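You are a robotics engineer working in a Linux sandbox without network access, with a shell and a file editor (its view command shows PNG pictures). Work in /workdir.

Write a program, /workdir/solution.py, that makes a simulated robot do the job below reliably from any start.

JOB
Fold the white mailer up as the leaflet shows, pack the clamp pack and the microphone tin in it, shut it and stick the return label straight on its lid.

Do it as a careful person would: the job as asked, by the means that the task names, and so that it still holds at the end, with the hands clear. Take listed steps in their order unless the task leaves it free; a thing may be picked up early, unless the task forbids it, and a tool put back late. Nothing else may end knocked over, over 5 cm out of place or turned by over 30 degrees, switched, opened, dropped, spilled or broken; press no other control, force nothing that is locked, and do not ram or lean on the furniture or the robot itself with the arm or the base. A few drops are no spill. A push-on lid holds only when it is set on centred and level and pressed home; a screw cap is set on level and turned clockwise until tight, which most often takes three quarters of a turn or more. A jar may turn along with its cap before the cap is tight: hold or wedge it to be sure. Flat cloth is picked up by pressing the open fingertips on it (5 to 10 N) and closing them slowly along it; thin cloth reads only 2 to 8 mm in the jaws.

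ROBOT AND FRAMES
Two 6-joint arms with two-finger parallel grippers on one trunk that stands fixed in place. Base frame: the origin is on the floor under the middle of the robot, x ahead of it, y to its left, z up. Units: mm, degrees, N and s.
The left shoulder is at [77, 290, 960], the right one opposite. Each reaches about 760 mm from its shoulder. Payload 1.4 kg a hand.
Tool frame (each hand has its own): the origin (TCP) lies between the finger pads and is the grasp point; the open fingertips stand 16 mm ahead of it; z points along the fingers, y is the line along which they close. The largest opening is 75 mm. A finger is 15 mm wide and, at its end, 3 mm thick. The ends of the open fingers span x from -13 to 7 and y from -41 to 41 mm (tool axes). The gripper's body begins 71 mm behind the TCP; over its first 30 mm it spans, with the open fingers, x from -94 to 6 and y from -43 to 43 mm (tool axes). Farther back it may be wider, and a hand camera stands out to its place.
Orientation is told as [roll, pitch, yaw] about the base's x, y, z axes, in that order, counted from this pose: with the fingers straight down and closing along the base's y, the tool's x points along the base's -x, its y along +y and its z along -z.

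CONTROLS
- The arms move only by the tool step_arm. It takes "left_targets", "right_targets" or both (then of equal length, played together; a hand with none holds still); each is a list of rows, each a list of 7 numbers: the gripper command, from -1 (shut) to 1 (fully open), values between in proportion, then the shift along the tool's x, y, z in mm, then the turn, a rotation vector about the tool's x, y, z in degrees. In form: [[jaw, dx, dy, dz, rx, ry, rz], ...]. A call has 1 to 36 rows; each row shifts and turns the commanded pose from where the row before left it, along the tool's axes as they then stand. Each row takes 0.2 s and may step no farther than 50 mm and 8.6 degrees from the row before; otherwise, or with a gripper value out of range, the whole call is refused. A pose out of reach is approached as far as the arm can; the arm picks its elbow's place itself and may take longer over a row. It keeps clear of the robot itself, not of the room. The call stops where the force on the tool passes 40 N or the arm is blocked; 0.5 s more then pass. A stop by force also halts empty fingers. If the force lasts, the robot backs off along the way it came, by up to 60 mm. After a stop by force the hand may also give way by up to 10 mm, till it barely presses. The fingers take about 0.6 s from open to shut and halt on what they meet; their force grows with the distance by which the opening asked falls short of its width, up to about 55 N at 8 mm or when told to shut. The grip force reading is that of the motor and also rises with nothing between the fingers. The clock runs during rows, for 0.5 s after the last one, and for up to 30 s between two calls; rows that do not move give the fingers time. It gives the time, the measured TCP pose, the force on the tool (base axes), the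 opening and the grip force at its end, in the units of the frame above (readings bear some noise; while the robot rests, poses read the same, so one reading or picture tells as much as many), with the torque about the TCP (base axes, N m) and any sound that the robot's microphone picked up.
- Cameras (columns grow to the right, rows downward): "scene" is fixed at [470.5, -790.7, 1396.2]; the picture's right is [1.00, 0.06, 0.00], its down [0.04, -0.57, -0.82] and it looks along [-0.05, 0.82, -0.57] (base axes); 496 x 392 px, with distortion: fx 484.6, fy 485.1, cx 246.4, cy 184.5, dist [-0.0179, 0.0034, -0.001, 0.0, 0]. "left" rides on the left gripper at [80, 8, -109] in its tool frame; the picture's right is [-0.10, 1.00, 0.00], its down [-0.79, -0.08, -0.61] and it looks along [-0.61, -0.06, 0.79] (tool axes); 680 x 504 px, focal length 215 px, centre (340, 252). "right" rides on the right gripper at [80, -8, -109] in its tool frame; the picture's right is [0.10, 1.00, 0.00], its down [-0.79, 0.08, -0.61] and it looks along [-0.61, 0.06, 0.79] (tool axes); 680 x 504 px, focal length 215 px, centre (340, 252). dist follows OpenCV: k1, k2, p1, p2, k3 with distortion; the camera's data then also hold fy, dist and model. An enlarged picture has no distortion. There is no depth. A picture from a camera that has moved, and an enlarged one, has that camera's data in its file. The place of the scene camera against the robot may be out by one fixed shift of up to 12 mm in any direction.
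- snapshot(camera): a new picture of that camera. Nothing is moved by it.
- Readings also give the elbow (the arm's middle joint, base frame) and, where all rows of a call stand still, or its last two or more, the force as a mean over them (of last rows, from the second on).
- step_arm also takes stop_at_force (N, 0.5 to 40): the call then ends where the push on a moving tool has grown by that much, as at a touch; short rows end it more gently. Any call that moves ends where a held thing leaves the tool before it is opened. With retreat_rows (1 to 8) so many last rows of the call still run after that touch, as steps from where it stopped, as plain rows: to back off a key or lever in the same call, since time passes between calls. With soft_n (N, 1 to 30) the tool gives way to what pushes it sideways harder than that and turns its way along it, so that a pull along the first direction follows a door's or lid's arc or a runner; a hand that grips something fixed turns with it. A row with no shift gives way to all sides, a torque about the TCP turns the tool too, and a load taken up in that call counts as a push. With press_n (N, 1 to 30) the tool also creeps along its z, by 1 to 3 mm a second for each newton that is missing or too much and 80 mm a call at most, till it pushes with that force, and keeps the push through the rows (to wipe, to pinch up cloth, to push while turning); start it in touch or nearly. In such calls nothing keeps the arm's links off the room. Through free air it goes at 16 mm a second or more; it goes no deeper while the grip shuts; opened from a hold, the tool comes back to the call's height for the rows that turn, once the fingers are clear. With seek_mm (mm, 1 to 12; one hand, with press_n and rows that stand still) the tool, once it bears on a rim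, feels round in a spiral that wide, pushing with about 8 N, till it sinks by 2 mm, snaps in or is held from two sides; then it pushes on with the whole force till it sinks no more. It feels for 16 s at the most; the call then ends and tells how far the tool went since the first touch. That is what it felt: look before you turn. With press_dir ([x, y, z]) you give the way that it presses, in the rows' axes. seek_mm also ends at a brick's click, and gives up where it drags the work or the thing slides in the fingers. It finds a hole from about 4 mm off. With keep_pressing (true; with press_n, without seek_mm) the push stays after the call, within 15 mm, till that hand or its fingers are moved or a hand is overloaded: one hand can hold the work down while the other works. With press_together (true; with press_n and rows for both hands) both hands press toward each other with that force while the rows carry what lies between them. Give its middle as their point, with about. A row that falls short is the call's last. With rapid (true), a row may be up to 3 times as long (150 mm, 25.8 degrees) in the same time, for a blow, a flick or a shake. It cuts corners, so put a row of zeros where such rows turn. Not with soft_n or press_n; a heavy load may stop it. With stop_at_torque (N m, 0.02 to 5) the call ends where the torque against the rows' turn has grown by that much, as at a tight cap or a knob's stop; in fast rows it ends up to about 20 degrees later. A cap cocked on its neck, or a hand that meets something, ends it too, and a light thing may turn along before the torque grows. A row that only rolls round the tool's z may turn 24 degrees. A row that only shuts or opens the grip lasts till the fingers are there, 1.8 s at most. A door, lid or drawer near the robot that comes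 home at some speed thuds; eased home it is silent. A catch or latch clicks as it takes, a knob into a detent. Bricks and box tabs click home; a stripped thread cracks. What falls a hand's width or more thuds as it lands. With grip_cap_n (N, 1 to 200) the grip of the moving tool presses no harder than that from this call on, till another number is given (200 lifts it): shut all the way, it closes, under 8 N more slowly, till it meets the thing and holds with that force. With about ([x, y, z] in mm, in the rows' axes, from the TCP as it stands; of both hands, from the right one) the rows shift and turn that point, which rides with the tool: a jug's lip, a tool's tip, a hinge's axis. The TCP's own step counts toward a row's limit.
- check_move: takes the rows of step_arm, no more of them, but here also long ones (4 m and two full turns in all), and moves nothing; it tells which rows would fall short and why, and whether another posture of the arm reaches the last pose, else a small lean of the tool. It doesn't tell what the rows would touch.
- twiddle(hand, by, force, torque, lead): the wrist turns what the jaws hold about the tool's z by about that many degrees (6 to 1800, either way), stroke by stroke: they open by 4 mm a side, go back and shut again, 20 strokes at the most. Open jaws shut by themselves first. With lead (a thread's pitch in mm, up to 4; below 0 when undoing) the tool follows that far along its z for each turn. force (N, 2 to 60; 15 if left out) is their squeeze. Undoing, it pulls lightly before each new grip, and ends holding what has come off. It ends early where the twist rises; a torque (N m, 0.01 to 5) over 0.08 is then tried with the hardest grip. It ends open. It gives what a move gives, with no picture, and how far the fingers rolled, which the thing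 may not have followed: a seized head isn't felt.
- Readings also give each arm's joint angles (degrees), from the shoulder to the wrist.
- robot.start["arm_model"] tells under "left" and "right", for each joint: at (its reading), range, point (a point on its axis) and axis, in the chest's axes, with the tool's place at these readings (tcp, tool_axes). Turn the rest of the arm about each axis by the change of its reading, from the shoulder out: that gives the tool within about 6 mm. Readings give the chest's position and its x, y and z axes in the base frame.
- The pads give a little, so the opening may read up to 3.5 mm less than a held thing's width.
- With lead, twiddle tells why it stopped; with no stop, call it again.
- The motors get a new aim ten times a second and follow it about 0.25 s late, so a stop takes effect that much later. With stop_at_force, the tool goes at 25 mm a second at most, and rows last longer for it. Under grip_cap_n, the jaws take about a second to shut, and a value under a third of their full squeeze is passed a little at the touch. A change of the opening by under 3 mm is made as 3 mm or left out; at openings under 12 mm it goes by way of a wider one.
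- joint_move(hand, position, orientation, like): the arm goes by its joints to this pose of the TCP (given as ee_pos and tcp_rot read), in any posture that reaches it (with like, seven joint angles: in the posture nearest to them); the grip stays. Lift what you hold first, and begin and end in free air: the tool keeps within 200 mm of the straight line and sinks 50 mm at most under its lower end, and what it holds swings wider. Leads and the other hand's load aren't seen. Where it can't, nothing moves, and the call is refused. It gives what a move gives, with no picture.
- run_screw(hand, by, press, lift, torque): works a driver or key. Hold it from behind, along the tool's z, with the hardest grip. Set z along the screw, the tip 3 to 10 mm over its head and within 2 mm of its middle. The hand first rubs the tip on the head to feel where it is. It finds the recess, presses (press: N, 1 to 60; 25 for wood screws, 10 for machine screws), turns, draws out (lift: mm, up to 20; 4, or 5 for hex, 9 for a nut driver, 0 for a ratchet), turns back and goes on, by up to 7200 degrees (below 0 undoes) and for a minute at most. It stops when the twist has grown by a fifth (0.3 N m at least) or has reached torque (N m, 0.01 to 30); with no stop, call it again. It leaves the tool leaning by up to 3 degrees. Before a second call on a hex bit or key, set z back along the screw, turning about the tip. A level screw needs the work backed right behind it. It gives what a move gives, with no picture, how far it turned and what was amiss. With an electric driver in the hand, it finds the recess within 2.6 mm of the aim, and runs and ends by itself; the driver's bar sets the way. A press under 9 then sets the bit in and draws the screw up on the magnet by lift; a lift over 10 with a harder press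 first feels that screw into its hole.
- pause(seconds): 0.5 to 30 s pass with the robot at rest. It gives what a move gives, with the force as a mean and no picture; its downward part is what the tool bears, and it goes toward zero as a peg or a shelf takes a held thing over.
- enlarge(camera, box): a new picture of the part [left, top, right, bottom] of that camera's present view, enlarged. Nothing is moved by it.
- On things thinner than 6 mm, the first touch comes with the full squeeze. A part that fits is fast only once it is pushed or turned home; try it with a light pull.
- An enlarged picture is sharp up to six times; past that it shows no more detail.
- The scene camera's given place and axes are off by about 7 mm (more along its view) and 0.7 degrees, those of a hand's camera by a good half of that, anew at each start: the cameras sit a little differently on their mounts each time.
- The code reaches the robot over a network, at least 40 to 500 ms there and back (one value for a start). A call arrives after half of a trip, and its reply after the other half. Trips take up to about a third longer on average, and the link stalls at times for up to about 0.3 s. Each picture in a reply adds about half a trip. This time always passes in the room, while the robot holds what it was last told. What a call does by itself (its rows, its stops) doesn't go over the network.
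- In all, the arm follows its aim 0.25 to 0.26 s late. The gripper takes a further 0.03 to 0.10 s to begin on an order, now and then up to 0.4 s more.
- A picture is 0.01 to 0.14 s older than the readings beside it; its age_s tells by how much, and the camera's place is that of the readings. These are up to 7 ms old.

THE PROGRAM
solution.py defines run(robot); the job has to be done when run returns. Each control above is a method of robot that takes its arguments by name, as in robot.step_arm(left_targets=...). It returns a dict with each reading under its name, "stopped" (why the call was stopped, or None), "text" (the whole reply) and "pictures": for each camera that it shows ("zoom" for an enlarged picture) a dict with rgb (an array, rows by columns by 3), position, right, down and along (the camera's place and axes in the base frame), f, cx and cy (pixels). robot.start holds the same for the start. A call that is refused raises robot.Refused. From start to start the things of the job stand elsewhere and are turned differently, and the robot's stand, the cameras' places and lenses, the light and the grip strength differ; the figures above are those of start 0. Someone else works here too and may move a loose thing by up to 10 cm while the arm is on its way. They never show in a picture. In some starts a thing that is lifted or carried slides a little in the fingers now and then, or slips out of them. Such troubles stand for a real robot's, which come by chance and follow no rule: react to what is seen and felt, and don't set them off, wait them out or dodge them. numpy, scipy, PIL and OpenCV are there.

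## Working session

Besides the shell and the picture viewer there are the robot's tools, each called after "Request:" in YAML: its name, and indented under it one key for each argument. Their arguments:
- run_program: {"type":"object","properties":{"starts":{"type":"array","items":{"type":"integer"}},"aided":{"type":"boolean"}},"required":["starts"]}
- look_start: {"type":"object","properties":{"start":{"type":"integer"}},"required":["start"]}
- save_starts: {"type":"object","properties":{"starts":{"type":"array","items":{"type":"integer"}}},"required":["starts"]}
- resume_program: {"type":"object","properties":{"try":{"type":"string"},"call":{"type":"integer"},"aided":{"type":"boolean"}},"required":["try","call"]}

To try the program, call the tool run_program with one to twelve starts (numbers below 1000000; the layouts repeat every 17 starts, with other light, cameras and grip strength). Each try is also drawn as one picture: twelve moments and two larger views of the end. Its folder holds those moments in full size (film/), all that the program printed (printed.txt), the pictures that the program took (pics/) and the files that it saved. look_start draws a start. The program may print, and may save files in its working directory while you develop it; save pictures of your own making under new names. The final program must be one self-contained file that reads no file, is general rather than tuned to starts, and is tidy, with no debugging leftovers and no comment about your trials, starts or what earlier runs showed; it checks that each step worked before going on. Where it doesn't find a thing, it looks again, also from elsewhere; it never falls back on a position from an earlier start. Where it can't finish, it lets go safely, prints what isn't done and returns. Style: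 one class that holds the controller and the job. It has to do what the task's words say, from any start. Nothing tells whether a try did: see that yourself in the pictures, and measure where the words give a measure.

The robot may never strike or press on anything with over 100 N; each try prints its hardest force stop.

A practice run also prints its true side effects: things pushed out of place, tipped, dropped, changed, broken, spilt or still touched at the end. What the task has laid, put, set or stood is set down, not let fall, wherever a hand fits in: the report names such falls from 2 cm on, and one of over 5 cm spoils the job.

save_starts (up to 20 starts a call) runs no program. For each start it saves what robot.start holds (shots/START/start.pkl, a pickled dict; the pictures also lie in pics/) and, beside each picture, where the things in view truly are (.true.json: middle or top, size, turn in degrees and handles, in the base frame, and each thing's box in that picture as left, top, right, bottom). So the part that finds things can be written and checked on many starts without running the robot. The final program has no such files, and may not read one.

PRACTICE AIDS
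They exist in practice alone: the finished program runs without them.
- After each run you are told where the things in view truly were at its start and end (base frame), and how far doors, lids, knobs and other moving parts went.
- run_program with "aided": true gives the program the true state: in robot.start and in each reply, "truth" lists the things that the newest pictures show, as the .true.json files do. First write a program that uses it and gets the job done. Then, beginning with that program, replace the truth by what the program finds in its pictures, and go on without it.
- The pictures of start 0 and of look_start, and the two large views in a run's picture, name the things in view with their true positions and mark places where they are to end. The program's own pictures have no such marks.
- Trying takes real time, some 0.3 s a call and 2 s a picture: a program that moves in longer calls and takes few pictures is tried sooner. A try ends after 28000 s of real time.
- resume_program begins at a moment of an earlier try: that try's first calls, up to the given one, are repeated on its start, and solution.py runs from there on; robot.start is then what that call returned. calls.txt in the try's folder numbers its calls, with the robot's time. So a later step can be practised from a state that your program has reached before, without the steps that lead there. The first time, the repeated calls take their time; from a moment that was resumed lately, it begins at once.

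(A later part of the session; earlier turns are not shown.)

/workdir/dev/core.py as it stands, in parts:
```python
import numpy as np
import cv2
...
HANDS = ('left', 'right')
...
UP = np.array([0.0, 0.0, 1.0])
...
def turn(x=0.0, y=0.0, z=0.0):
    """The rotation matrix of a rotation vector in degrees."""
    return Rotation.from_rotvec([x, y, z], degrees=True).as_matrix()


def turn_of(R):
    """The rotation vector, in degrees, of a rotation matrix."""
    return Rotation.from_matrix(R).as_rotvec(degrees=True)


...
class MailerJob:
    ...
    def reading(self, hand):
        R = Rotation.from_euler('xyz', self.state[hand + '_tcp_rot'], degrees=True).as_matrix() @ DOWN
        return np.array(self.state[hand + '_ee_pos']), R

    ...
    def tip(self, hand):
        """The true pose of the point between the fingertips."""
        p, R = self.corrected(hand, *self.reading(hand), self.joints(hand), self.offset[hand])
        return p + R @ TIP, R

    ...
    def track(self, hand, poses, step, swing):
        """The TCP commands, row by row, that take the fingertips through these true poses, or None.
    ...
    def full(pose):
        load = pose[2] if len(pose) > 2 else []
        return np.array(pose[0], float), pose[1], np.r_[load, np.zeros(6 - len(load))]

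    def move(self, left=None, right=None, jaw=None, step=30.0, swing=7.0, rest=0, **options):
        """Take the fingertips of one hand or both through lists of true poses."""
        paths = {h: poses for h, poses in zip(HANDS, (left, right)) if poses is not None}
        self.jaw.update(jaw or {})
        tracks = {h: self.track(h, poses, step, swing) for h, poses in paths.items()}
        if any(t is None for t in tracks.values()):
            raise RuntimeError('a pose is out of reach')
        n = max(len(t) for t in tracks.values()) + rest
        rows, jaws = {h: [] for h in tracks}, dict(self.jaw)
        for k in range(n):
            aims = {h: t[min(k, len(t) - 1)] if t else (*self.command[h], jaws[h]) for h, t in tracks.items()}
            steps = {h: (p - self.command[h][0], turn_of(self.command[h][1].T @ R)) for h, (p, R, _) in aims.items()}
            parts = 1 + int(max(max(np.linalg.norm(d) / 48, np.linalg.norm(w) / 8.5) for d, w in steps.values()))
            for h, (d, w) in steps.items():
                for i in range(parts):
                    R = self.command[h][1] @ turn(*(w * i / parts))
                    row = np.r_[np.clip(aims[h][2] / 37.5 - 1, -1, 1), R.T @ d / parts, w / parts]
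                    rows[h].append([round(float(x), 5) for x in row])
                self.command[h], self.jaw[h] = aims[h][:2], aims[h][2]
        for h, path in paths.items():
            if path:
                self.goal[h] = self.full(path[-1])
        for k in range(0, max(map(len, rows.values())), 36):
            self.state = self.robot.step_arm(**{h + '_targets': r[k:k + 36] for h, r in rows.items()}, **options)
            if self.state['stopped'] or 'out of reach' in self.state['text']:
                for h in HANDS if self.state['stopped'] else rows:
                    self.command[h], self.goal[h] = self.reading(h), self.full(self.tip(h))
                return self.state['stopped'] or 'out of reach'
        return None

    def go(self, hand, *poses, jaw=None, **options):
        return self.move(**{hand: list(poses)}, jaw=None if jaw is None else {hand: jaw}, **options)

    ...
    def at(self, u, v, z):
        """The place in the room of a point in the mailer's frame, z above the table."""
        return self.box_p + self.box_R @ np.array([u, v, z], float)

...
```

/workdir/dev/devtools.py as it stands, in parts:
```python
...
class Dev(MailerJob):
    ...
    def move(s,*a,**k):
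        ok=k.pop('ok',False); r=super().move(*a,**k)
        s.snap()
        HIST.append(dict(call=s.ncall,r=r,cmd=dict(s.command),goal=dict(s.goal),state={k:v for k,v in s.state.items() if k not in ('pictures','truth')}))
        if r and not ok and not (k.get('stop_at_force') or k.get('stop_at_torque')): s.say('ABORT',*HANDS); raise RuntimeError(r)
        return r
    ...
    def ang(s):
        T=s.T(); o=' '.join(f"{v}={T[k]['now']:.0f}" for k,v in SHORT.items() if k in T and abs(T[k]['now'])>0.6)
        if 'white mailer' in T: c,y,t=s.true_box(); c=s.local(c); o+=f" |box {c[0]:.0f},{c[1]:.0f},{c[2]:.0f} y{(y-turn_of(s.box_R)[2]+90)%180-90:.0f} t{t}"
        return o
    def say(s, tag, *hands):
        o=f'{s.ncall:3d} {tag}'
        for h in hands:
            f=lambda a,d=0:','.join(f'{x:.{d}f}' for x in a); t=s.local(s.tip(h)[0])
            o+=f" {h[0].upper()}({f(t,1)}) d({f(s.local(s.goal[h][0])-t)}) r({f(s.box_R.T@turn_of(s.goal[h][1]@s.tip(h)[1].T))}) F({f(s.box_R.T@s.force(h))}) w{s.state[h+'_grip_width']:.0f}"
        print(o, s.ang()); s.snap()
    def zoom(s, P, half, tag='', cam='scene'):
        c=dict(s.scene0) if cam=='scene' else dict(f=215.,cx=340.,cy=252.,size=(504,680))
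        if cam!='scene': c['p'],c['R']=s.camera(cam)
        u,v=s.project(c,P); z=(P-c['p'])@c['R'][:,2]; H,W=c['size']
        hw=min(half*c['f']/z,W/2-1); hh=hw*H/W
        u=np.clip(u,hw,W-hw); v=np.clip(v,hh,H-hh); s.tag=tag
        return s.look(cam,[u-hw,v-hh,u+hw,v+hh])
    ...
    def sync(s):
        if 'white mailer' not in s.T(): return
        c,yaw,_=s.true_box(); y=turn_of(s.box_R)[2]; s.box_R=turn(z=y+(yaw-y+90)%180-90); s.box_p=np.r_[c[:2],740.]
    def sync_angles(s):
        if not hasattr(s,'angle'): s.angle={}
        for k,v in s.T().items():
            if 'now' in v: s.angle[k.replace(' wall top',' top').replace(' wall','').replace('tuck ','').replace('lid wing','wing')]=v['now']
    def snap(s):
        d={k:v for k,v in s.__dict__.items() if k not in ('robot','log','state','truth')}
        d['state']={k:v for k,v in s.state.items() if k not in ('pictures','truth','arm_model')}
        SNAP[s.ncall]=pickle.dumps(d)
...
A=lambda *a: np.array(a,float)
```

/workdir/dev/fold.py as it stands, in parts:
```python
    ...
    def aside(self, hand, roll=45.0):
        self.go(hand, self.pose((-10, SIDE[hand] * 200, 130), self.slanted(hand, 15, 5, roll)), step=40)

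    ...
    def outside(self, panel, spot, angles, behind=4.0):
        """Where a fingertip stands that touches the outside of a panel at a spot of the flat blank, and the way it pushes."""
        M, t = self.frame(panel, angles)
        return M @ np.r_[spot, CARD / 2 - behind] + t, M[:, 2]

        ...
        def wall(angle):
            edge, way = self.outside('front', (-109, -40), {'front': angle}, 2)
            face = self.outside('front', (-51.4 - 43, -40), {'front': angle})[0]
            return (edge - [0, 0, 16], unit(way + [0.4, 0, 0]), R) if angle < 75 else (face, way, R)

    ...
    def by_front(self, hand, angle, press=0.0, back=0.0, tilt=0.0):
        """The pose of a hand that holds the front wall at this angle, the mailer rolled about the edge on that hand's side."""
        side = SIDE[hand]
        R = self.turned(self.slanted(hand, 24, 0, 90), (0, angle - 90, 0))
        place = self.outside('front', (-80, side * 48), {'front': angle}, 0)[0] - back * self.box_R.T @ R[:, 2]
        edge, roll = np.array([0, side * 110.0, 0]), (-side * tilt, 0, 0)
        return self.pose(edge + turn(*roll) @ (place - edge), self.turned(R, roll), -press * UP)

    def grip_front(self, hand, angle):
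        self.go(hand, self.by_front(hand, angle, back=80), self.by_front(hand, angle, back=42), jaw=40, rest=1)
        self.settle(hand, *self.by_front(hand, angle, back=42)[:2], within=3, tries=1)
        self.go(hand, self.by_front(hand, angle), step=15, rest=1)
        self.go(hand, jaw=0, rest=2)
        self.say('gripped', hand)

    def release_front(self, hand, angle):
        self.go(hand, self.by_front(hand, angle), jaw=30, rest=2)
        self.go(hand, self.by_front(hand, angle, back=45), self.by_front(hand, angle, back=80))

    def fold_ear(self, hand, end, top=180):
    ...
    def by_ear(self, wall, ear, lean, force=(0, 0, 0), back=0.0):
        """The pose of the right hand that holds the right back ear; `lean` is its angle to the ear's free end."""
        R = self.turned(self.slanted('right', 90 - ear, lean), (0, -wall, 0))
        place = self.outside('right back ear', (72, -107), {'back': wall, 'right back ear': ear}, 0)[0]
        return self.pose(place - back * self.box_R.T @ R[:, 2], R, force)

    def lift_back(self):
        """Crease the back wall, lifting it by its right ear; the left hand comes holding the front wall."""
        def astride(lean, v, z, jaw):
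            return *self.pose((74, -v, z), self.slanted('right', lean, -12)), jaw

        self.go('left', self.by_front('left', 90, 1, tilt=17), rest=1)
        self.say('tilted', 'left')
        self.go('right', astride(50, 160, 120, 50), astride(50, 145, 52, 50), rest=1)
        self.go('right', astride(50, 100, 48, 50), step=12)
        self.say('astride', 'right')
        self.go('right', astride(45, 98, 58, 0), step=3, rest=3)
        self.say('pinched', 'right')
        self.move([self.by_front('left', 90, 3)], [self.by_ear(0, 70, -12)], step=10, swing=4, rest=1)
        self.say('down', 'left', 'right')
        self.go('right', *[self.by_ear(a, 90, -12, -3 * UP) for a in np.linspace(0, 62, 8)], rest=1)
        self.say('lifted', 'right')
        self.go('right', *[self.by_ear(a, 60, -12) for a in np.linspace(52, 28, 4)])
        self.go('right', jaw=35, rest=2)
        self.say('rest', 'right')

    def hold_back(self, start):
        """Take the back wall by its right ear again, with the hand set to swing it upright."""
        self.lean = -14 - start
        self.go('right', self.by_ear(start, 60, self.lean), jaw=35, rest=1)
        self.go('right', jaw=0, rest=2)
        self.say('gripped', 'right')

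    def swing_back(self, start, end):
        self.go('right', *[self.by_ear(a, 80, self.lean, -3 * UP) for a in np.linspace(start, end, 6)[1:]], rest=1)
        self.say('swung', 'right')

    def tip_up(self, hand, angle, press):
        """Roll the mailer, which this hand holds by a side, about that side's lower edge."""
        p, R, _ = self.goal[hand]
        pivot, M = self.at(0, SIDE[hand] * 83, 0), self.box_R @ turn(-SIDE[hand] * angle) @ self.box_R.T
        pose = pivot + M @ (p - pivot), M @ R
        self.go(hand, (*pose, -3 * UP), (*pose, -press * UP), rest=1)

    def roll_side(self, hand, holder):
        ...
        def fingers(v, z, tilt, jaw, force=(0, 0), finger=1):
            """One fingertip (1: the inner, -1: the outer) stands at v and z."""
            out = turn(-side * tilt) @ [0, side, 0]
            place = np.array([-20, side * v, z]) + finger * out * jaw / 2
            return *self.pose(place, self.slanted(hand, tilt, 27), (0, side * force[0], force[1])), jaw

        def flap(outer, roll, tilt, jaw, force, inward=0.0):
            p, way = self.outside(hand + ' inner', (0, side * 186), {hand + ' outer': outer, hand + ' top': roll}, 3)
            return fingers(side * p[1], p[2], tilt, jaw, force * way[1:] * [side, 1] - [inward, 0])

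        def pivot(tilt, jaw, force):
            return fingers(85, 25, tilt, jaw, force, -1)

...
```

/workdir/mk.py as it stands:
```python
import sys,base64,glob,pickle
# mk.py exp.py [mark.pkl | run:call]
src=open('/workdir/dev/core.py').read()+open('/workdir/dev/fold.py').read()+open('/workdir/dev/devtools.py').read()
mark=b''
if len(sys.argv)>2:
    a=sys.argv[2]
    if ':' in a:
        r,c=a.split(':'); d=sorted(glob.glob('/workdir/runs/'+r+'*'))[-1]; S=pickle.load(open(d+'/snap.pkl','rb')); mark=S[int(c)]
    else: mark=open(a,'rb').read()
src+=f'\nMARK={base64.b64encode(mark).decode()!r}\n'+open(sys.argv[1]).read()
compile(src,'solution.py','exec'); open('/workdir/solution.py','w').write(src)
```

View /workdir/tmp/a.jpg

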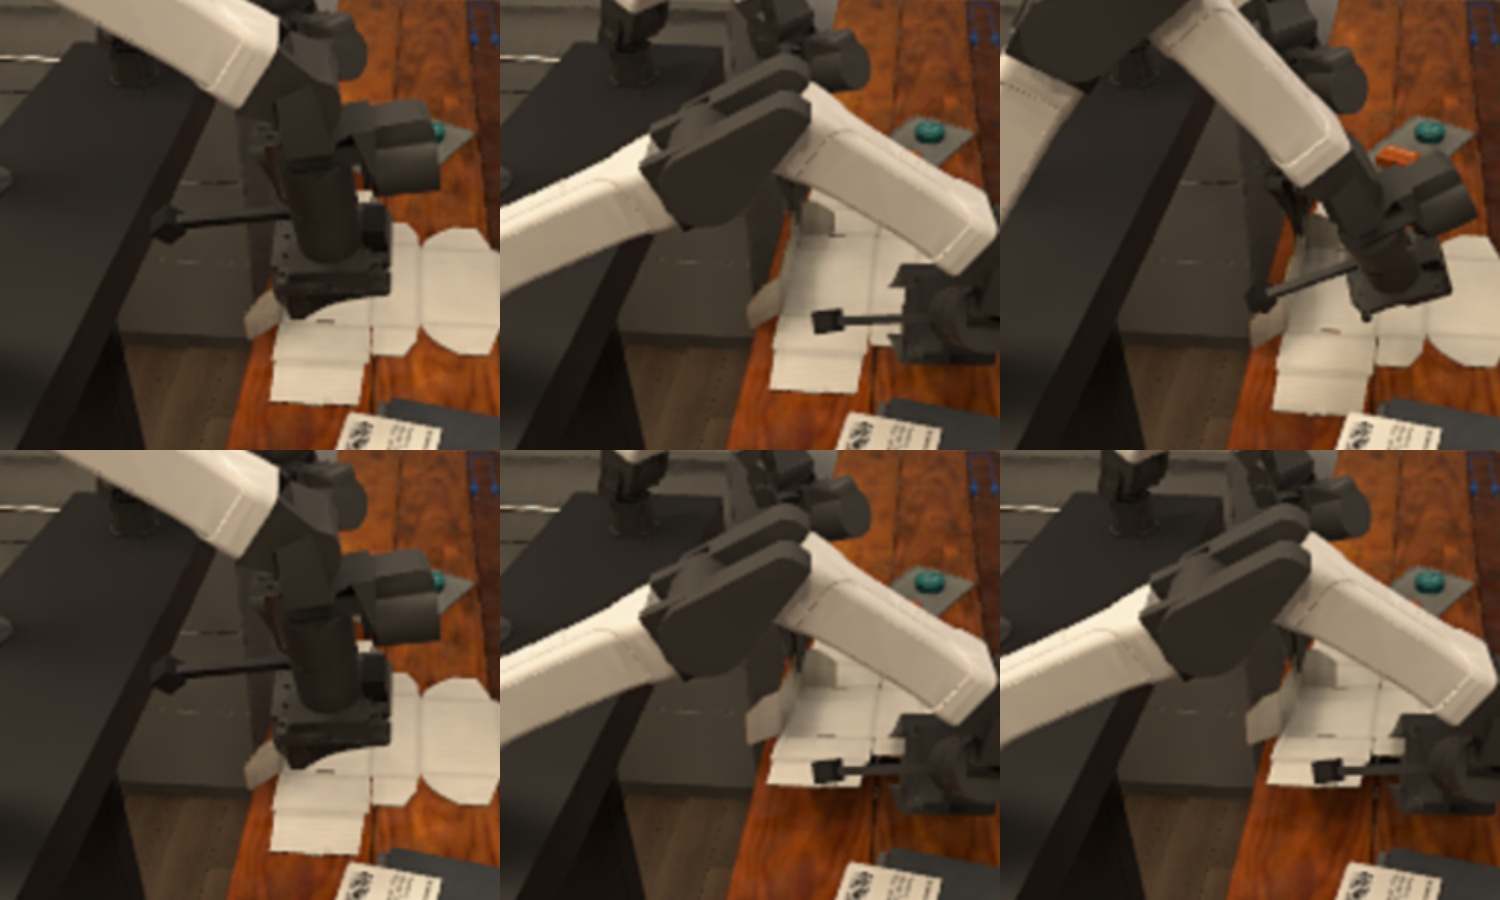

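```bash
cd /workdir
python3 - <<'EOF'
import re
src=open('dev/core.py').read()
a=src.index('    def move(self'); b=src.index('    def go(self')
new='''    def rows(self, aims):
        """The rows that take the hands' commands through a list of aims, and for each row the aim that it leads to."""
        rows, index, command = {h: [] for h in aims[0]}, [], dict(self.command)
        for k, aim in enumerate(aims):
            steps = {h: (p - command[h][0], turn_of(command[h][1].T @ R)) for h, (p, R, _) in aim.items()}
            parts = 1 + int(max(max(np.linalg.norm(d) / 48, np.linalg.norm(w) / 8.5) for d, w in steps.values()))
            for h, (d, w) in steps.items():
                for i in range(parts):
                    R = command[h][1] @ turn(*(w * i / parts))
                    row = np.r_[np.clip(aim[h][2] / 37.5 - 1, -1, 1), R.T @ d / parts, w / parts]
                    rows[h].append([round(float(x), 5) for x in row])
                command[h] = aim[h][:2]
            index += [k] * parts
        return rows, index

    def move(self, left=None, right=None, jaw=None, step=30.0, swing=7.0, rest=0, through=False, **options):
        """Take the fingertips of one hand or both through lists of true poses; returns why they stopped short, or None.

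        With `through`, the move goes on when the card leaves the fingers.
        """
        paths = {h: poses for h, poses in zip(HANDS, (left, right)) if poses is not None}
        self.jaw.update(jaw or {})
        tracks = {h: self.track(h, poses, step, swing) for h, poses in paths.items()}
        if any(t is None for t in tracks.values()):
            raise RuntimeError('a pose is out of reach')
        still = {h: (*self.command[h], self.jaw[h]) for h in HANDS}
        aims = [{h: t[min(k, len(t) - 1)] if t else still[h] for h, t in tracks.items()}
                for k in range(max(map(len, tracks.values())) + rest)]
        goals = {**self.goal, **{h: self.full(path[-1]) for h, path in paths.items() if path}}
        while aims:
            rows, index = self.rows(aims)
            done = index[36] if len(index) > 36 else len(aims)
            self.state = self.robot.step_arm(**{h + '_targets': r[:np.searchsorted(index, done)] for h, r in rows.items()}, **options)
            stop = self.state['stopped']
            if not stop and 'out of reach' not in self.state['text']:
                for h, (p, R, width) in aims[done - 1].items():
                    self.command[h], self.jaw[h] = (p, R), width
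                aims = aims[done:]
                continue
            row = re.search(r'row (\\d+)', stop or self.state['text'])
            done = index[min(int(row.group(1)), len(index)) - 1] if row else 0
            for h in HANDS if stop else rows:
                self.command[h], self.goal[h] = self.reading(h), self.full(self.tip(h))
                self.jaw[h] = aims[done].get(h, still[h])[2]
            if not (through and stop and 'left the tool' in stop):
                return stop or 'out of reach'
            aims = [{**still, **aim} for aim in aims[done:]]
        self.goal = goals
        return None

'''
src=src[:a]+new+src[b:]
src=src.replace('import numpy as np','import re\n\nimport numpy as np',1)
open('dev/core.py','w').write(src)

src=open('dev/fold.py').read()
a=src.index('        def pivot(tilt, jaw, force):\n            return fingers(85, 25')
new='''        def astride(top, inner, reach, low, force):
            """The outer fingertip leans on the outer wall, `low` above the table; the other bears on the inner wall."""
            angles = {hand + ' outer': 90, hand + ' top': top, hand + ' inner': inner}
            p = self.outside(hand + ' inner', (0, side * (147.1 + reach)), angles, 1.5)[0]
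            across, up = 85 - side * p[1], p[2] - low
            return fingers(85, low, np.degrees(np.arctan2(up, across)), np.hypot(across, up), force, -1)

        self.tip_up(holder, 13, 4); self.sync()
        self.go(hand, fingers(235, 90, 50, 0), fingers(222, 30, 50, 0), fingers(182, 24, 50, 0), step=20)
        self.say('under', hand, holder)
        self.tip_up(holder, -14, 7); self.sync()
        self.say('down', hand, holder)
        self.go(hand, fingers(162, 34, 50, 0, (-0.5, 1)), fingers(132, 62, 50, 0, (-1, 1)), fingers(104, 90, 52, 0, (-1, 1)),
                flap(88, 20, 55, 10, 1.5), step=15)
        self.say('a', hand)
        if holder == 'right':
            self.go(holder, self.by_ear(92, 80, self.lean, -7 * UP))
        self.sync()
        self.go(hand, flap(90, 35, 58, 60, 2.5), astride(35, 18, 38, 34, (-4, -2)), step=10, rest=1)
        self.say('b', hand)
        for name, stage in (('c', (60, 25, 28, 37, (-3, -4))), ('d', (88, 20, 16, 40, (-2, -8))), ('e', (90, 50, 17, 39, (-2, -7))),
                            ('f', (90, 75, 19, 38, (-1, -6))), ('g', (90, 90, 23, 36, (-1, -6)))):
            self.go(hand, astride(*stage), swing=4, rest=2, through=True)
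            self.say(name + ' %.0fN' % self.state[hand + '_grasp_force'], hand)
'''
src=src[:a]+new
open('dev/fold.py','w').write(src)
src=open('dev/devtools.py').read()
src=src.replace("        print(o, s.ang()); s.snap()","        if not getattr(s,'quiet',0): print(o, s.ang())\n        else: s.last=o+' '+s.ang()\n        s.snap()")
src=src.replace("s.say('ABORT',*HANDS)","s.quiet=0; s.say('ABORT',*HANDS)")
open('dev/devtools.py','w').write(src)
EOF
cat > dev/e34.py <<'EOF'
def experiment(s):
    s.quiet=1
    s.angle={'front':95,'left front ear':-43,'right front ear':-43}
    s.box_p,s.box_R=A(358,-10,740),np.eye(3); s.go('right',s.by_front('right',90,1),step=10,rest=1); s.sync(); print(s.box_p)
    s.go('right',s.by_front('right',82,6)); s.angle['front']=82
    s.fold_ear('left','front'); s.angle['left front ear']=85; s.aside('left',80)
    s.go('right',s.by_front('right',88,2)); s.release_front('right',88); s.angle['front']=88; s.aside('right',0); s.sync()
    s.grip_front('left',90); print(s.last)
    s.lift_back(); s.angle.update({'back':27,'right back ear':50}); s.sync(); s.sync_angles(); print(s.last)
    s.hold_back(s.angle['back']); s.swing_back(s.angle['back'],46); s.angle.update({'back':46,'right back ear':75})
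    s.release_front('left',90); s.aside('left',0); s.sync()
    s.fold_ear('left','back'); s.angle['left back ear']=85; s.quiet=0; s.swing_back(46,85); s.angle['back']=90; s.sync()
    s.roll_side('left','right'); s.zoom(s.at(0,70,40),110,'f'); s.zoom(s.at(0,70,40),70,'f','right')
EOF
python3 mk.py dev/e34.py 057:74
```

```text
(no output)
```

Request:
resume_program:
  try: "057_start0"
  call: 74
  aided: true

```text
start 0: the program ran to its end; ended at 248 s after 54 calls; force stops 0; side effects: ml box right back ear is still touched; ml box left side is still touched; ml box left inner is still touched; ml box front is still touched; picture: runs/062_start0/film.png
truly, at the start (base frame, mm): white mailer middle [432.0, -7.0, 741.0], turned -121.0 degrees; clamp pack middle [454.0, 276.0, 752.0], turned -25.0 degrees; white mailer inside top [435.0, -9.0, 743.0], turned -121.0 degrees; microphone tin middle [500.0, 360.0, 752.0], turned -29.0 degrees; return label middle [460.0, -315.0, 815.0], turned -101.0 degrees; white mailer left front ear middle [417.0, 122.0, 741.0], turned to -0.0 degrees (shut 90.0, open 0.0); white mailer front wall middle [364.0, 35.0, 741.0], turned to 0.0 degrees (shut 90.0, open 0.0); white mailer right front ear middle [312.0, -54.0, 741.0], turned to -0.0 degrees (shut 90.0, open 0.0); white mailer right wall top middle [358.0, -130.0, 741.0], turned to -0.0 degrees (shut 90.0, open 0.0); white mailer right inner wall middle [342.0, -156.0, 741.0], turned to -0.0 degrees (shut 90.0, open 0.0); white mailer left outer wall middle [490.0, 89.0, 741.0], turned to -0.0 degrees (shut 90.0, open 0.0); white mailer right outer wall middle [374.0, -103.0, 741.0], turned to -0.0 degrees (shut 90.0, open 0.0); white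 mailer left wall top middle [506.0, 117.0, 741.0], turned to -0.0 degrees (shut 90.0, open 0.0); white mailer left inner wall middle [522.0, 143.0, 741.0], turned to -0.0 degrees (shut 90.0, open 0.0); white mailer right back ear middle [446.0, -135.0, 741.0], turned to 0.0 degrees (shut 90.0, open 0.0); loan tray middle [477.0, 318.0, 744.0], turned -29.0 degrees
truly, at the end (base frame, mm): white mailer middle [412.0, 10.0, 753.0], turned -84.0 degrees; clamp pack middle [454.0, 276.0, 752.0], turned -25.0 degrees; white mailer inside top [415.0, 10.0, 756.0], turned -84.0 degrees; microphone tin middle [500.0, 360.0, 752.0], turned -29.0 degrees; return label middle [460.0, -315.0, 815.0], turned -101.0 degrees; white mailer left front ear middle [368.0, 86.0, 774.0], turned to 89.6 degrees (shut 90.0, open 0.0); white mailer left inner wall middle [397.0, 83.0, 785.0], turned to 116.2 degrees (shut 90.0, open 0.0); white mailer left wall top middle [391.0, 89.0, 810.0], turned to 56.3 degrees (shut 90.0, open 0.0); white mailer left outer wall middle [397.0, 92.0, 780.0], turned to 90.1 degrees (shut 90.0, open 0.0); white mailer right back ear middle [449.0, -70.0, 793.0], turned to 80.9 degrees (shut 90.0, open 0.0); white mailer right outer wall middle [423.0, -102.0, 755.0], turned to 0.8 degrees (shut 90.0, open 0.0); white mailer left back ear middle [432.0, 92.0, 791.0], turned to 90.3 degrees (shut 90.0, open 0.0); white mailer right wall top middle [426.0, -133.0, 756.0], turned to 1.3 degrees (shut 90.0, open 0.0); white mailer right front ear middle [352.0, -95.0, 766.0], turned to -36.3 degrees (shut 90.0, open 0.0); white mailer front wall middle [354.0, 4.0, 769.0], turned to 86.7 degrees (shut 90.0, open 0.0); white mailer right inner wall middle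 [429.0, -164.0, 758.0], turned to 1.2 degrees (shut 90.0, open 0.0)
truly, parts that move: white mailer left front ear turns from 90 (shut) to 0 (open) degrees: -0 at the start, -43.3 to 172 on the way, 89.6 at the end; white mailer front wall turns from 90 (shut) to 0 (open) degrees: 0 at the start, 0 to 94.7 on the way, 86.7 at the end; white mailer right front ear turns from 90 (shut) to 0 (open) degrees: -0 at the start, -48.8 to -0 on the way, -36.3 at the end; white mailer right wall top turns from 90 (shut) to 0 (open) degrees: -0 at the start, -0 to 1.6 on the way, 1.3 at the end; white mailer right inner wall turns from 90 (shut) to 0 (open) degrees: -0 at the start, -0 to 1.3 on the way, 1.2 at the end; white mailer left outer wall turns from 90 (shut) to 0 (open) degrees: -0 at the start, -0 to 90.6 on the way, 90.1 at the end; white mailer right outer wall turns from 90 (shut) to 0 (open) degrees: -0 at the start, -0 to 7.4 on the way, 0.8 at the end; white mailer left wall top turns from 90 (shut) to 0 (open) degrees: -0 at the start, -0 to 64.8 on the way, 56.3 at the end
[375.5  -7.7 740. ]
 93 gripped L(-51.8,47.5,31.7) d(0,0,-2) r(0,-0,0) F(-0,1,1) w2 F=90 LFe=95 RFe=-43 |box 2,-0,2 y0 t0
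101 rest R(62.4,-95.0,35.0) d(-4,2,-3) r(0,1,1) F(-2,-0,1) w34 F=90 B=8 LFe=95 RFe=-43 RBe=47 Lo=1 Lt=1 |box 2,3,1 y2 t0
114 swung R(27.0,-81.5,30.6) d(-0,-3,-6) r(-1,0,-0) F(-4,-2,12) w2 B=76 LFe=95 RFe=-43 LBe=89 RBe=81 Ro=1 Lw=1 |box 11,4,5 y1 t4
116 under L(-19.0,181.6,25.4) d(-1,0,-1) r(0,1,0) F(1,1,2) w0 R(13.2,-89.2,35.0) d(-4,-1,-13) r(0,2,-0) F(-3,-2,16) w2 F=89 B=76 RFe=-49 RBe=81 Ro=7 Lt=1 Rt=2 Li=1 Ri=1 |box 0,0,26 y0 t12
117 down L(-23.7,180.3,24.4) d(-2,-0,-0) r(0,1,-0) F(1,2,2) w0 R(12.0,-85.2,30.6) d(-3,-1,-7) r(-2,1,1) F(0,-2,9) w2 F=87 B=76 RFe=-44 RBe=81 Lo=14 Ro=1 Lt=8 Rt=1 Li=7 Ri=1 |box 0,0,6 y0 t5
118 a L(-23.6,77.1,96.5) d(4,-0,2) r(-0,-0,0) F(-1,2,2) w10 LFe=95 RFe=-44 LBe=91 RBe=81 Lo=91 Ro=1 Lt=10 Rt=1 Li=8 Ri=1 Lw=1 |box -0,-1,6 y0 t5
120 b L(-24.7,67.1,62.7) d(5,0,-2) r(1,-0,1) F(-3,7,6) w64 F=87 LFe=97 RFe=-38 LBe=92 RBe=81 Lo=91 Ro=1 Lt=42 Rt=1 Li=18 Ri=1 |box 1,-0,13 y0 t12
121 c 5N L(-23.7,69.2,44.8) d(4,-2,7) r(-1,-1,-0) F(0,1,-1) w45 F=87 LFe=95 RFe=-38 LBe=95 RBe=81 Lo=90 Ro=1 Lt=65 Rt=1 Li=52 Ri=1 |box 1,-1,13 y0 t12
122 d 3N L(-25.8,74.1,38.3) d(6,-1,9) r(-1,-1,0) F(1,1,4) w28 F=87 LFe=92 RFe=-38 LBe=89 RBe=81 Lo=88 Ro=1 Lt=63 Rt=1 Li=85 Ri=1 |box 1,-1,13 y0 t12
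   ! 123 stopped in row 6 (left hand): the held thing left the tool; the commanded pose is now the measured one
124 e 3N L(-25.7,75.6,37.8) d(6,-1,5) r(-1,-1,1) F(2,1,3) w22 F=87 LFe=91 RFe=-37 LBe=89 RBe=81 Lo=89 Ro=1 Lt=57 Rt=1 Li=100 Ri=1 |box 1,-1,13 y0 t12
125 f 10N L(-25.4,77.4,37.6) d(5,0,2) r(0,-1,0) F(-1,2,5) w16 F=87 LFe=91 RFe=-36 LBe=89 RBe=81 Lo=89 Ro=1 Lt=55 Rt=1 Li=109 Ri=1 |box 1,-0,13 y0 t12
126 g 16N L(-25.1,79.2,36.5) d(5,1,-1) r(1,-1,-1) F(-1,5,7) w12 F=87 LFe=90 RFe=-36 LBe=90 RBe=81 Lo=90 Ro=1 Lt=56 Rt=1 Li=116 Ri=1 |box 1,-0,13 y0 t12
```

```bash
cd /workdir; python3 - <<'EOF'
import pickle,numpy as np
for r in ('060','062'):
    H,arm=pickle.load(open(f'runs/{r}_start0/hist.pkl','rb'))
    for h in H:
        if 93<=h['call']<=101:
            s=h['state']; print(r,h['call'],s['time'],s['left_ee_pos'],s['left_grip_width'],s['left_grasp_force'],'|',s['right_ee_pos'],s['right_tcp_rot'],s['right_grip_width'],s['right_grasp_force'],s['right_ft_force'],s['right_torque'])
EOF
ls runs/062_start0/film
```

```text
060 93 178.1 [330.5, 50.8, 785.6] 2.4 55.2 | [369.8, -203.5, 888.3] [16.0, -5.7, -2.1] 29.5 0.0 [-1.6, -0.1, 0.1] [-0.01, -0.03, 0.0]
060 94 179.5 [331.3, 66.2, 795.8] 2.4 55.9 | [369.9, -203.5, 888.3] [16.0, -5.7, -2.1] 29.5 0.1 [-2.2, 0.1, 0.2] [-0.04, -0.05, 0.07]
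060 95 182.2 [331.2, 66.2, 795.8] 2.4 55.1 | [459.1, -158.0, 805.6] [50.0, 7.6, 7.9] 49.5 0.0 [0.8, -0.3, 1.4] [-0.05, 0.01, 0.04]
060 96 183.7 [331.2, 66.3, 795.8] 2.4 55.1 | [457.5, -114.0, 797.5] [50.1, 8.3, 7.8] 49.5 0.0 [-2.1, -0.7, 0.1] [-0.07, -0.01, 0.05]
060 97 185.7 [331.8, 66.6, 795.6] 2.4 54.9 | [455.8, -104.4, 810.8] [48.0, 9.6, 7.0] 2.2 55.0 [3.1, 0.5, -0.5] [0.11, -0.04, -0.03]
060 98 188.0 [332.7, 47.8, 786.3] 2.4 54.9 | [458.3, -96.4, 784.0] [20.9, 9.7, 2.2] 2.2 54.9 [-3.6, -2.1, 1.7] [0.05, -0.01, 0.1]
060 99 192.5 [331.8, 47.8, 786.3] 2.4 54.9 | [407.2, -79.0, 787.9] [5.1, -50.8, -6.2] 2.2 55.0 [2.1, -0.4, 3.1] [0.05, 0.16, 0.01]
060 100 195.6 [331.1, 47.7, 786.2] 2.4 55.2 | [438.0, -101.7, 789.2] [27.5, -18.9, 3.9] 2.2 54.9 [-5.4, -0.7, 0.4] [0.03, -0.08, -0.02]
060 101 196.8 [331.2, 47.7, 786.2] 2.4 55.2 | [437.0, -101.7, 790.0] [27.9, -18.4, 3.8] 35.2 0.0 [-2.7, -0.4, 0.1] [-0.05, -0.05, -0.05]
062 93 177.9 [329.8, 50.0, 786.1] 2.4 55.0 | [369.6, -202.8, 888.8] [16.2, -5.6, -2.1] 29.5 0.1 [-2.4, -0.3, -1.1] [0.02, -0.03, 0.02]
062 94 179.3 [330.3, 65.1, 796.6] 2.4 54.5 | [369.7, -202.8, 888.8] [16.2, -5.7, -2.1] 29.5 0.1 [-1.9, 0.2, -0.8] [0.04, -0.07, 0.04]
062 95 182.0 [330.2, 65.2, 796.6] 2.4 55.0 | [461.6, -157.2, 805.3] [49.7, 7.8, 8.7] 49.5 0.1 [3.5, -0.7, 0.4] [-0.06, 0.02, 0.05]
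062 96 183.5 [326.1, 75.0, 792.4] 2.4 54.4 | [462.8, -120.3, 794.4] [49.3, 7.9, 8.0] 49.5 0.1 [2.7, -1.4, -0.8] [-0.06, -0.04, 0.02]
062 97 185.5 [326.5, 74.6, 792.5] 2.4 55.3 | [457.2, -105.0, 810.9] [47.5, 9.0, 8.3] 2.0 55.2 [0.1, -0.7, 0.8] [0.16, -0.13, 0.1]
062 98 187.8 [330.0, 54.5, 786.4] 2.4 54.9 | [458.2, -94.0, 797.1] [21.6, 10.2, 3.8] 1.8 55.1 [-5.2, -3.7, 4.6] [0.1, -0.22, 0.13]
062 99 192.3 [330.2, 54.3, 786.4] 2.4 54.8 | [412.8, -69.4, 800.7] [6.1, -52.5, -4.7] 1.8 54.8 [-0.8, -0.9, 8.0] [-0.12, 0.17, 0.24]
062 100 195.4 [328.6, 51.5, 786.3] 2.4 54.5 | [450.8, -96.1, 797.0] [29.7, -19.2, 0.2] 2.6 55.0 [-3.2, -0.2, 0.9] [0.13, -0.11, -0.85]
062 101 196.6 [327.8, 51.3, 785.9] 2.4 55.3 | [441.1, -100.4, 791.7] [28.3, -18.2, 4.1] 34.5 0.0 [-2.0, -0.3, 0.6] [-0.04, -0.01, -0.1]
00_140s.png
01_147s.png
02_156s.png
03_164s.png
04_174s.png
05_183s.png
06_195s.png
07_206s.png
08_218s.png
09_230s.png
10_243s.png
11_248s.png
```

```bash
cd /workdir; cat dry.py | head -70; cat dev/plan.py | head -130
```

```text
# dry.py exp.py [x y yaw] : run an experiment on a perfect fake robot, report clearances per call
import sys,types
exec(open('/workdir/dev/plan.py').read())
src=''.join(open('/workdir/dev/'+f).read() for f in ('core.py','fold.py','devtools.py'))+'\nMARK=""\n'+open(sys.argv[1]).read()
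G={}; exec(src,G)
LONG={v:k for k,v in G['SHORT'].items()}
def short(a): return {n:a.get(LONG[n].replace(' wall top',' top').replace(' wall','').replace('tuck ','').replace('lid wing','wing'),0) for n in LONG}
class Dry(G['MailerJob']):
    lim=float(sys.argv[5]) if len(sys.argv)>5 else 14
    def __init__(d):
        d.q={}; d.robot=None; d.ncall=0; d.shots=[]
        super().__init__(Rb); d.state=dict(d.state); d.angle={}; d.box_p=A(*(sys.argv[2:4] or (365,0)),740); d.box_R=turn(z=float(sys.argv[4]) if len(sys.argv)>4 else 0)
        s.box_p,s.box_R=d.box_p,d.box_R
        for h in HANDS: d.go(h,d.park(h))
    def joints(d,h): return d.q[h] if h in d.q else super().joints(h)
    def tip(d,h): return d.goal[h][:2] if hasattr(d,'goal') else super().tip(h)
    def move(d,left=None,right=None,jaw=None,step=30.,swing=7.,rest=0,**o):
        import traceback; where=' '.join(f'{f.name}' for f in traceback.extract_stack()[1:-1] if f.name not in('go','experiment'))+f':{[f.lineno for f in traceback.extract_stack() if f.name not in ("go","move")][-1]}'
        d.ncall+=1; d.jaw.update(jaw or {}); paths={h:p for h,p in zip(HANDS,(left,right)) if p}; T={h:d.track(h,p,step,swing) for h,p in paths.items()}
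        for h in T:
            if T[h] is None: print('UNREACHABLE',h,where,[k for k in range(len(paths[h])) if d.track(h,paths[h][:k+1],step,swing) is None][0]); T[h]=[]
        s.box_p,s.box_R=d.box_p,d.box_R
        if not hasattr(d,'cur'): d.cur={h:(*d.tip(h),75) for h in HANDS}
        w={}
        for k in range(max([len(t) for t in T.values()]+[0])):
            for h in T:
                if T[h]:
                    p,R,j=T[h][min(k,len(T[h])-1)]; d.q[h]=d.solve(h,p,R,d.joints(h))[0]; d.cur[h]=(p+R@TIP,R,j)
            for h in T:
                o_=[x for x in HANDS if x!=h][0]; P,r,dep=hand_pts(s,h,*d.cur[h],d.joints(h)); f,b,_=hand_sdf(s,o_,*d.cur[o_],d.joints(o_),P)
                for n,v in (('arm',(np.minimum(f,b)-r).min()),('board',(boxd([P[:,0]-165,np.abs(P[:,2]-875)-15,np.abs(P[:,1])-420])-r)[:-16].min()),('joint',d.margin(h,d.joints(h))+6)): w[h[0]+n]=min(w.get(h[0]+n,999),v)
        X=card(short(d.angle)); names=np.concatenate([[n]*len(x) for n,x in X.items()]); Xw=np.concatenate(list(X.values()))
        for h in paths:
            d.goal[h]=d.full(paths[h][-1]); d.jaw[h]=d.cur[h][2]; d.cur[h]=(*d.goal[h][:2],d.jaw[h]); q=d.solve(h,d.goal[h][0]-d.goal[h][1]@TIP,d.goal[h][1],d.joints(h))[0]
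            f,b,_=hand_sdf(s,h,*d.cur[h],q,Xw); w[h[0]+'body:'+names[b.argmin()]]=b.min()
            P,r,dep=hand_pts(s,h,*d.cur[h],q); w[h[0]+'table']=(P[dep>30,2]-r[dep>30]).min()-735
        for h in HANDS: d.state[h+'_grip_width']=50
        bad={k:v for k,v in w.items() if v<d.lim}
        if bad: print(d.ncall,where,' '.join(f'{k}={v:.0f}' for k,v in bad.items()))
    def say(d,*a): pass
    def sync(d,*a): pass
    def sync_angles(d,*a): pass
    def zoom(d,*a,**k): d.shots.append(draw([(h,d.local(d.cur[h][0]),*d.cur[h][1:],d.joints(h)) for h in HANDS],short(d.angle),views=((180,10),(-90,0)),size=380,centre=(0,0,90)))
d=Dry(); G['experiment'](d); print('calls',d.ncall)
if d.shots:
    S=d.shots[-6:]; S+=[S[0]*0]*(len(S)%2); cv2.imwrite('/workdir/tmp/a.png',np.vstack([np.hstack(S[k:k+2]) for k in range(0,len(S),2)]))
# offline design toolkit: exec(open('dev/plan.py').read())
import pickle,numpy as np,cv2
exec(open('/workdir/dev/core.py').read())
np.set_printoptions(precision=1,suppress=True,linewidth=200)
A=lambda *a: np.array(a,float)
def sd(a): return np.sin(np.radians(a))
def cd(a): return np.cos(np.radians(a))
def mirror(poly): return poly+[(u,-v) for u,v in poly[::-1]]
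PAN={'base':(None,(0,0),(0,0),mirror([(51.4,83.3),(-51.4,83.3)])),
 'F':('base',(-51.4,0),(-1,0),mirror([(-51.4,80.8),(-109,80.8)])),
 'B':('base',(51.4,0),(1,0),mirror([(108.6,80.8),(51.4,80.8)])),
 'lid':('B',(108.6,0),(1,0),mirror([(208.5,73.1),(108.6,73.1)])),
 'flap':('lid',(208.5,0),(1,0),mirror([(260.3,46),(254,61.2),(239,67.6),(208.5,67.6)]))}
for n,g in (('L',1),('R',-1)):
    f=lambda poly:[(u,g*v) for u,v in poly][::g]
    PAN[n+'Fe']=('F',(0,80*g),(0,g),f([(-55,80),(-55,124),(-59.2,127.7),(-91.3,127.6),(-105.6,102.7),(-107,80)]))
    PAN[n+'Be']=('B',(0,80*g),(0,g),f([(107,80),(105.6,102.7),(91.3,127.6),(59.2,127.7),(55,124),(55,80)]))
    PAN[n+'o']=('base',(0,83.3*g),(0,g),f([(53.3,83.3),(53.3,140.3),(-53.3,140.3),(-53.3,83.3)]))
    PAN[n+'t']=(n+'o',(0,140.3*g),(0,g),f([(49.1,140.3),(49.1,147.1),(-49.1,147.1),(-49.1,140.3)]))
    PAN[n+'i']=(n+'t',(0,147.1*g),(0,g),f([(49,147.1),(45.9,202.5),(-45.9,202.5),(-49,147.1)]))
    PAN[n+'w']=('lid',(0,71.7*g),(0,g),f([(203,71.7),(185.5,120.4),(154.2,120.4),(130.8,104.6),(116,87.3),(110,71.7)]))
def frames(ang):
    out={}
    for n,(par,piv,o,poly) in PAN.items():
        if par is None: out[n]=(np.eye(3),np.zeros(3)); continue
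        M=turn(*(ang.get(n,0)*np.cross(A(*o,0),A(0,0,1)))); c=A(*piv,1.5); R,t=out[par]
        out[n]=(R@M,t+R@(c-M@c))
    return out
def on(ang,n,u,v,z=1.5):
    R,t=frames(ang)[n]; return R@A(u,v,z)+t
PTS={}
for n,(par,piv,o,poly) in PAN.items():
    P=np.array(poly,np.float32); e=[a+(b-a)*k for a,b in zip(P,np.roll(P,-1,0)) for k in np.arange(0,1,4/max(4,np.linalg.norm(b-a)))]
    g=[(u,v) for u in np.arange(P[:,0].min(),P[:,0].max(),6) for v in np.arange(P[:,1].min(),P[:,1].max(),6) if cv2.pointPolygonTest(P,(float(u),float(v)),False)>0]
    X=np.array(e+g); PTS[n]=np.c_[X,np.full(len(X),1.5)]
def seg(X,a,b):
    a=np.array(a,float); d=np.array(b,float)-a; t=np.clip((X-a)@d/(d@d+1e-9),0,1); return np.linalg.norm(X-a-t[:,None]*d,axis=1)
def boxd(q): q=np.array(q); return np.linalg.norm(np.maximum(q,0),axis=0)+np.minimum(q.max(0),0)
def finger_sdf(X,jaw):
    x,y,d=X[:,0],np.abs(X[:,1])-jaw/2,16-X[:,2]
    return boxd([np.maximum(-d,d-72),np.maximum(x-7,(-4-d*0.98-x)*0.714),np.maximum(-y,(y-2.5-0.24*d)*0.97)])
def caps(s,h,p,R,q):
    W=lambda *x:p+R@(A(*x)-TIP); g=SIDE[h]
    c=[(W(-44,0,-90),W(-44,0,-160),30),(W(-16,0,-122),W(70,8*g,-122),12),(W(80,8*g-10,-114),W(80,8*g+10,-114),20)]
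    if q is not None:
        _,_,P,ax=s.chain(h,q); m=W(-44,0,-166)
        c+=[(m,P[3],34),(m,m+(P[4]-m)*1.9,32),(P[3]-ax[3]*20,P[3]+ax[3]*20,36),(P[3],P[2],40),(P[2],P[1],45)]
    return c
def hand_sdf(s,h,p,R,jaw,q,Xw,skip=0):
    X=(Xw-p)@R+TIP; f=finger_sdf(X,jaw)
    b=boxd([np.abs(X[:,0]+44)-50,np.abs(X[:,1])-max(45,jaw/2+24),np.abs(X[:,2]+69)-16])
    for a,e,r in caps(s,h,p,R,q): b=np.minimum(b,seg(Xw,a,e)-r)
    return f,b,X
def hand_pts(s,h,p,R,jaw,q):
    P=[(x,g*(jaw/2+t*(2.5+0.24*d)),16-d) for d in (0,12,25,40,55,70) for x in np.linspace(7,-4-d*0.98,2+d//20) for g in (1,-1) for t in (0,1)]
    w=max(45,jaw/2+24); P+=[(x,y,z) for x in (-94,-69,-44,-19,6) for y in (-w,-w/2,0,w/2,w) for z in (-53,-85)]
    dep=16-np.array(P)[:,2]; P=(np.array(P)-TIP)@R.T+p; r=np.zeros(len(P))
    for a,e,rr in caps(s,h,p,R,q):
        n=2+int(np.linalg.norm(e-a)/30); P=np.r_[P,np.linspace(a,e,n)]; r=np.r_[r,[rr]*n]; dep=np.r_[dep,[99]*n]
    return P,r,dep
class Rb: start=pickle.load(open('/workdir/shots/0/start.pkl','rb'))
s=MailerJob(Rb); s.box_p=A(365,0,740); s.box_R=np.eye(3)
def ik(h,p,R,q=None):
    if q is None:
        best=None
        for roll in (0,-70,70):
            q0=s.arm[h]['at'].copy(); q0[1]=60;q0[2]=70;q0[3]=30; q0[5]=roll; r=s.solve(h,p-R@TIP,R,q0)
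            if best is None or r[1]<best[1]-0.01: best=r
            if best[1]<0.1: break
        return best
    return s.solve(h,p-R@TIP,R,q)
def card(ang,pose=None):
    Fr=frames(ang); X={n:PTS[n]@R.T+t for n,(R,t) in Fr.items()}
    if pose: X={n:x@pose[0].T+pose[1] for n,x in X.items()}
    return {n:x@s.box_R.T+s.box_p for n,x in X.items()}
def check(h,pl,R,jaw,ang,touch=(),other=None,q=None,near=14,pose=None,X=None):
    """pl in box frame; returns dict of clearances"""
    p=s.at(*pl); q,miss=ik(h,p,R,q); o={'miss':miss,'joint':s.margin(h,q) if miss<1 else -miss,'q':q}
    X=X or card(ang,pose); names=np.concatenate([[n]*len(x) for n,x in X.items()]); Xw=np.concatenate(list(X.values()))
    f,b,L=hand_sdf(s,h,p,R,jaw,q,Xw)
    t=np.isin(names,list(touch)); f=np.where(t,99,f)
    d=np.minimum(f,b)-1.5; k=d.argmin(); o['card']=d[k]; o['who']=names[k]+('f' if f[k]<b[k] else 'b')
    P,r,dep=hand_pts(s,h,p,R,jaw,q); m=dep>near
    o['table']=(P[m,2]-r[m]-743).min()
    o['board']=(boxd([P[:,0]-165,np.abs(P[:,2]-875)-15,np.abs(P[:,1])-420])-r)[:-16].min()
    if other:
        h2,pl2,R2,j2,q2=other; f,b,_=hand_sdf(s,h2,s.at(*pl2),R2,j2,q2,P); o['arm']=(np.minimum(f,b)-r).min()
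    return o
def fmt(o): return ' '.join(f'{k}={v:.0f}' if k!='who' else f'({v})' for k,v in o.items() if k not in('q','miss'))
def ori(az,lean,roll):
    """body leans toward azimuth az (box frame, 0=+u back, 90=left, 180=robot); roll 0: camera on top, 180: underneath"""
    return s.box_R@turn(z=az)@turn(y=lean)@turn(z=roll)@DOWN
def draw(items,ang,views=((180,30),(90,0),(180,0),(180,89)),size=380,half=220,centre=(0,0,70),pose=None):
    ims=[]
    for az,el in views:
        e=s.box_R@A(cd(az)*cd(el),sd(az)*cd(el),sd(el)); rt=unit(np.cross(A(0,0,1),e)); up=np.cross(e,rt); c=s.at(*centre); polys=[]
        pr=lambda X:np.c_[size/2+(X-c)@rt*size/2/half,size/2-(X-c)@up*size/2/half]
        for n,(R,t) in frames(ang).items():
            X=np.c_[PAN[n][3],np.full(len(PAN[n][3]),1.5)]@R.T+t
            if pose: X=X@pose[0].T+pose[1]
            X=X@s.box_R.T+s.box_p; polys.append((X,(190,220,230)))
        for h,pl,R,jaw,q in items:
            p=s.at(*pl); col=(200,120,60) if h=='left' else (60,60,200); W=lambda P:(np.array(P,float)-TIP)@R.T+p
            for g in (1,-1): polys.append((W([(x,g*(jaw/2+t*(2.5+.24*d)),16-d) for d in (0,70) for x in (7,-4-.98*d) for t in (0,1)]),col))
            w=max(45,jaw/2+24); polys.append((W([(x,y,z) for x in (-94,6) for y in (-w,w) for z in (-53,-85)]),col))
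            for a,b,r in caps(s,h,p,R,q):
                k=np.array([rt*cd(t)+up*sd(t) for t in range(0,360,30)])*r; polys.append((np.r_[a+k,b+k],col))
        im=np.full((size,size,3),255,np.uint8)
        cv2.polylines(im,[pr(np.array([A(165,y,z) if x else A(100,y,z) for x,y,z in ((1,-400,860),(1,400,860),(1,400,890),(0,400,890),(0,-400,890),(1,-400,890))])).astype(np.int32)],True,(0,150,0))
        for X,col in sorted(polys,key=lambda a:(a[0]@e).mean()):
            H=cv2.convexHull(pr(X).astype(np.int32)); o=im.copy(); cv2.fillConvexPoly(o,H,col); im=cv2.addWeighted(o,.55,im,.45,0); cv2.polylines(im,[H],True,(0,0,0),1,cv2.LINE_AA)
        ims.append(im)
    return np.hstack(ims)
def opt(fun,lo,hi,n=150,it=250,seed=0):
    rng=np.random.default_rng(seed); lo=A(*lo); hi=A(*hi); X=lo+(hi-lo)*rng.random((n,len(lo))); Y=[fun(x) for x in X]; out=[]
    for k in np.argsort(Y)[::-1][:2]:
        x,y=X[k],Y[k]
        for i in range(it//2):
            z=np.clip(x+(hi-lo)*rng.normal(size=len(lo))*0.12*(1-i/(it//2))**1.5,lo,hi); w=fun(z)
            if w>y: x,y=z,w
        out.append((y,x))
    return sorted(out,key=lambda a:-a[0])
def score(c): return min(c['joint']*1.5,c['card'],c['table']+8,c['board']-10,c.get('arm',99)-15)
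def union(states):
    Xs=[card(a) for a in states]; return {n:np.concatenate([X[n] for X in Xs]) for n in Xs[0] if n!='base' and any(a.get(n,0)!=0 or n in('B','lid','flap','F') or n[1:] in('w','Be','Fe') for a in states)}
```

```bash
cd /workdir; sed -i "s/astride(50, 160, 120, 50), astride(50, 145, 52, 50)/astride(50, 160, 130, OPEN), astride(50, 150, 60, OPEN)/; s/astride(50, 100, 48, 50)/astride(50, 96, 54, OPEN)/; s/astride(45, 98, 58, 0), step=3, rest=3/astride(45, 98, 56, 0), step=1, rest=3/" dev/fold.py; python3 dry.py dev/e34.py 375 -8 0 2>&1 | grep -v "^\[" | head -30; sed -i 's/; print(s.last)//' dev/e34.py; sed -i "s/    s.lift_back();/    s.quiet=0; s.lift_back(); s.quiet=1;/" dev/e34.py; python3 mk.py dev/e34.py 057:74
```

```text
1 __init__:14 ljoint=13
2 __init__:14 rjoint=11
5 fold_ear:599 larm=12 lboard=11
Traceback (most recent call last):
  File "/workdir/dry.py", line 44, in <module>
    d=Dry(); G['experiment'](d); print('calls',d.ncall)
             ~~~~~~~~~~~~~~~^^^
  File "<string>", line 793, in experiment
AttributeError: 'Dry' object has no attribute 'last'
```

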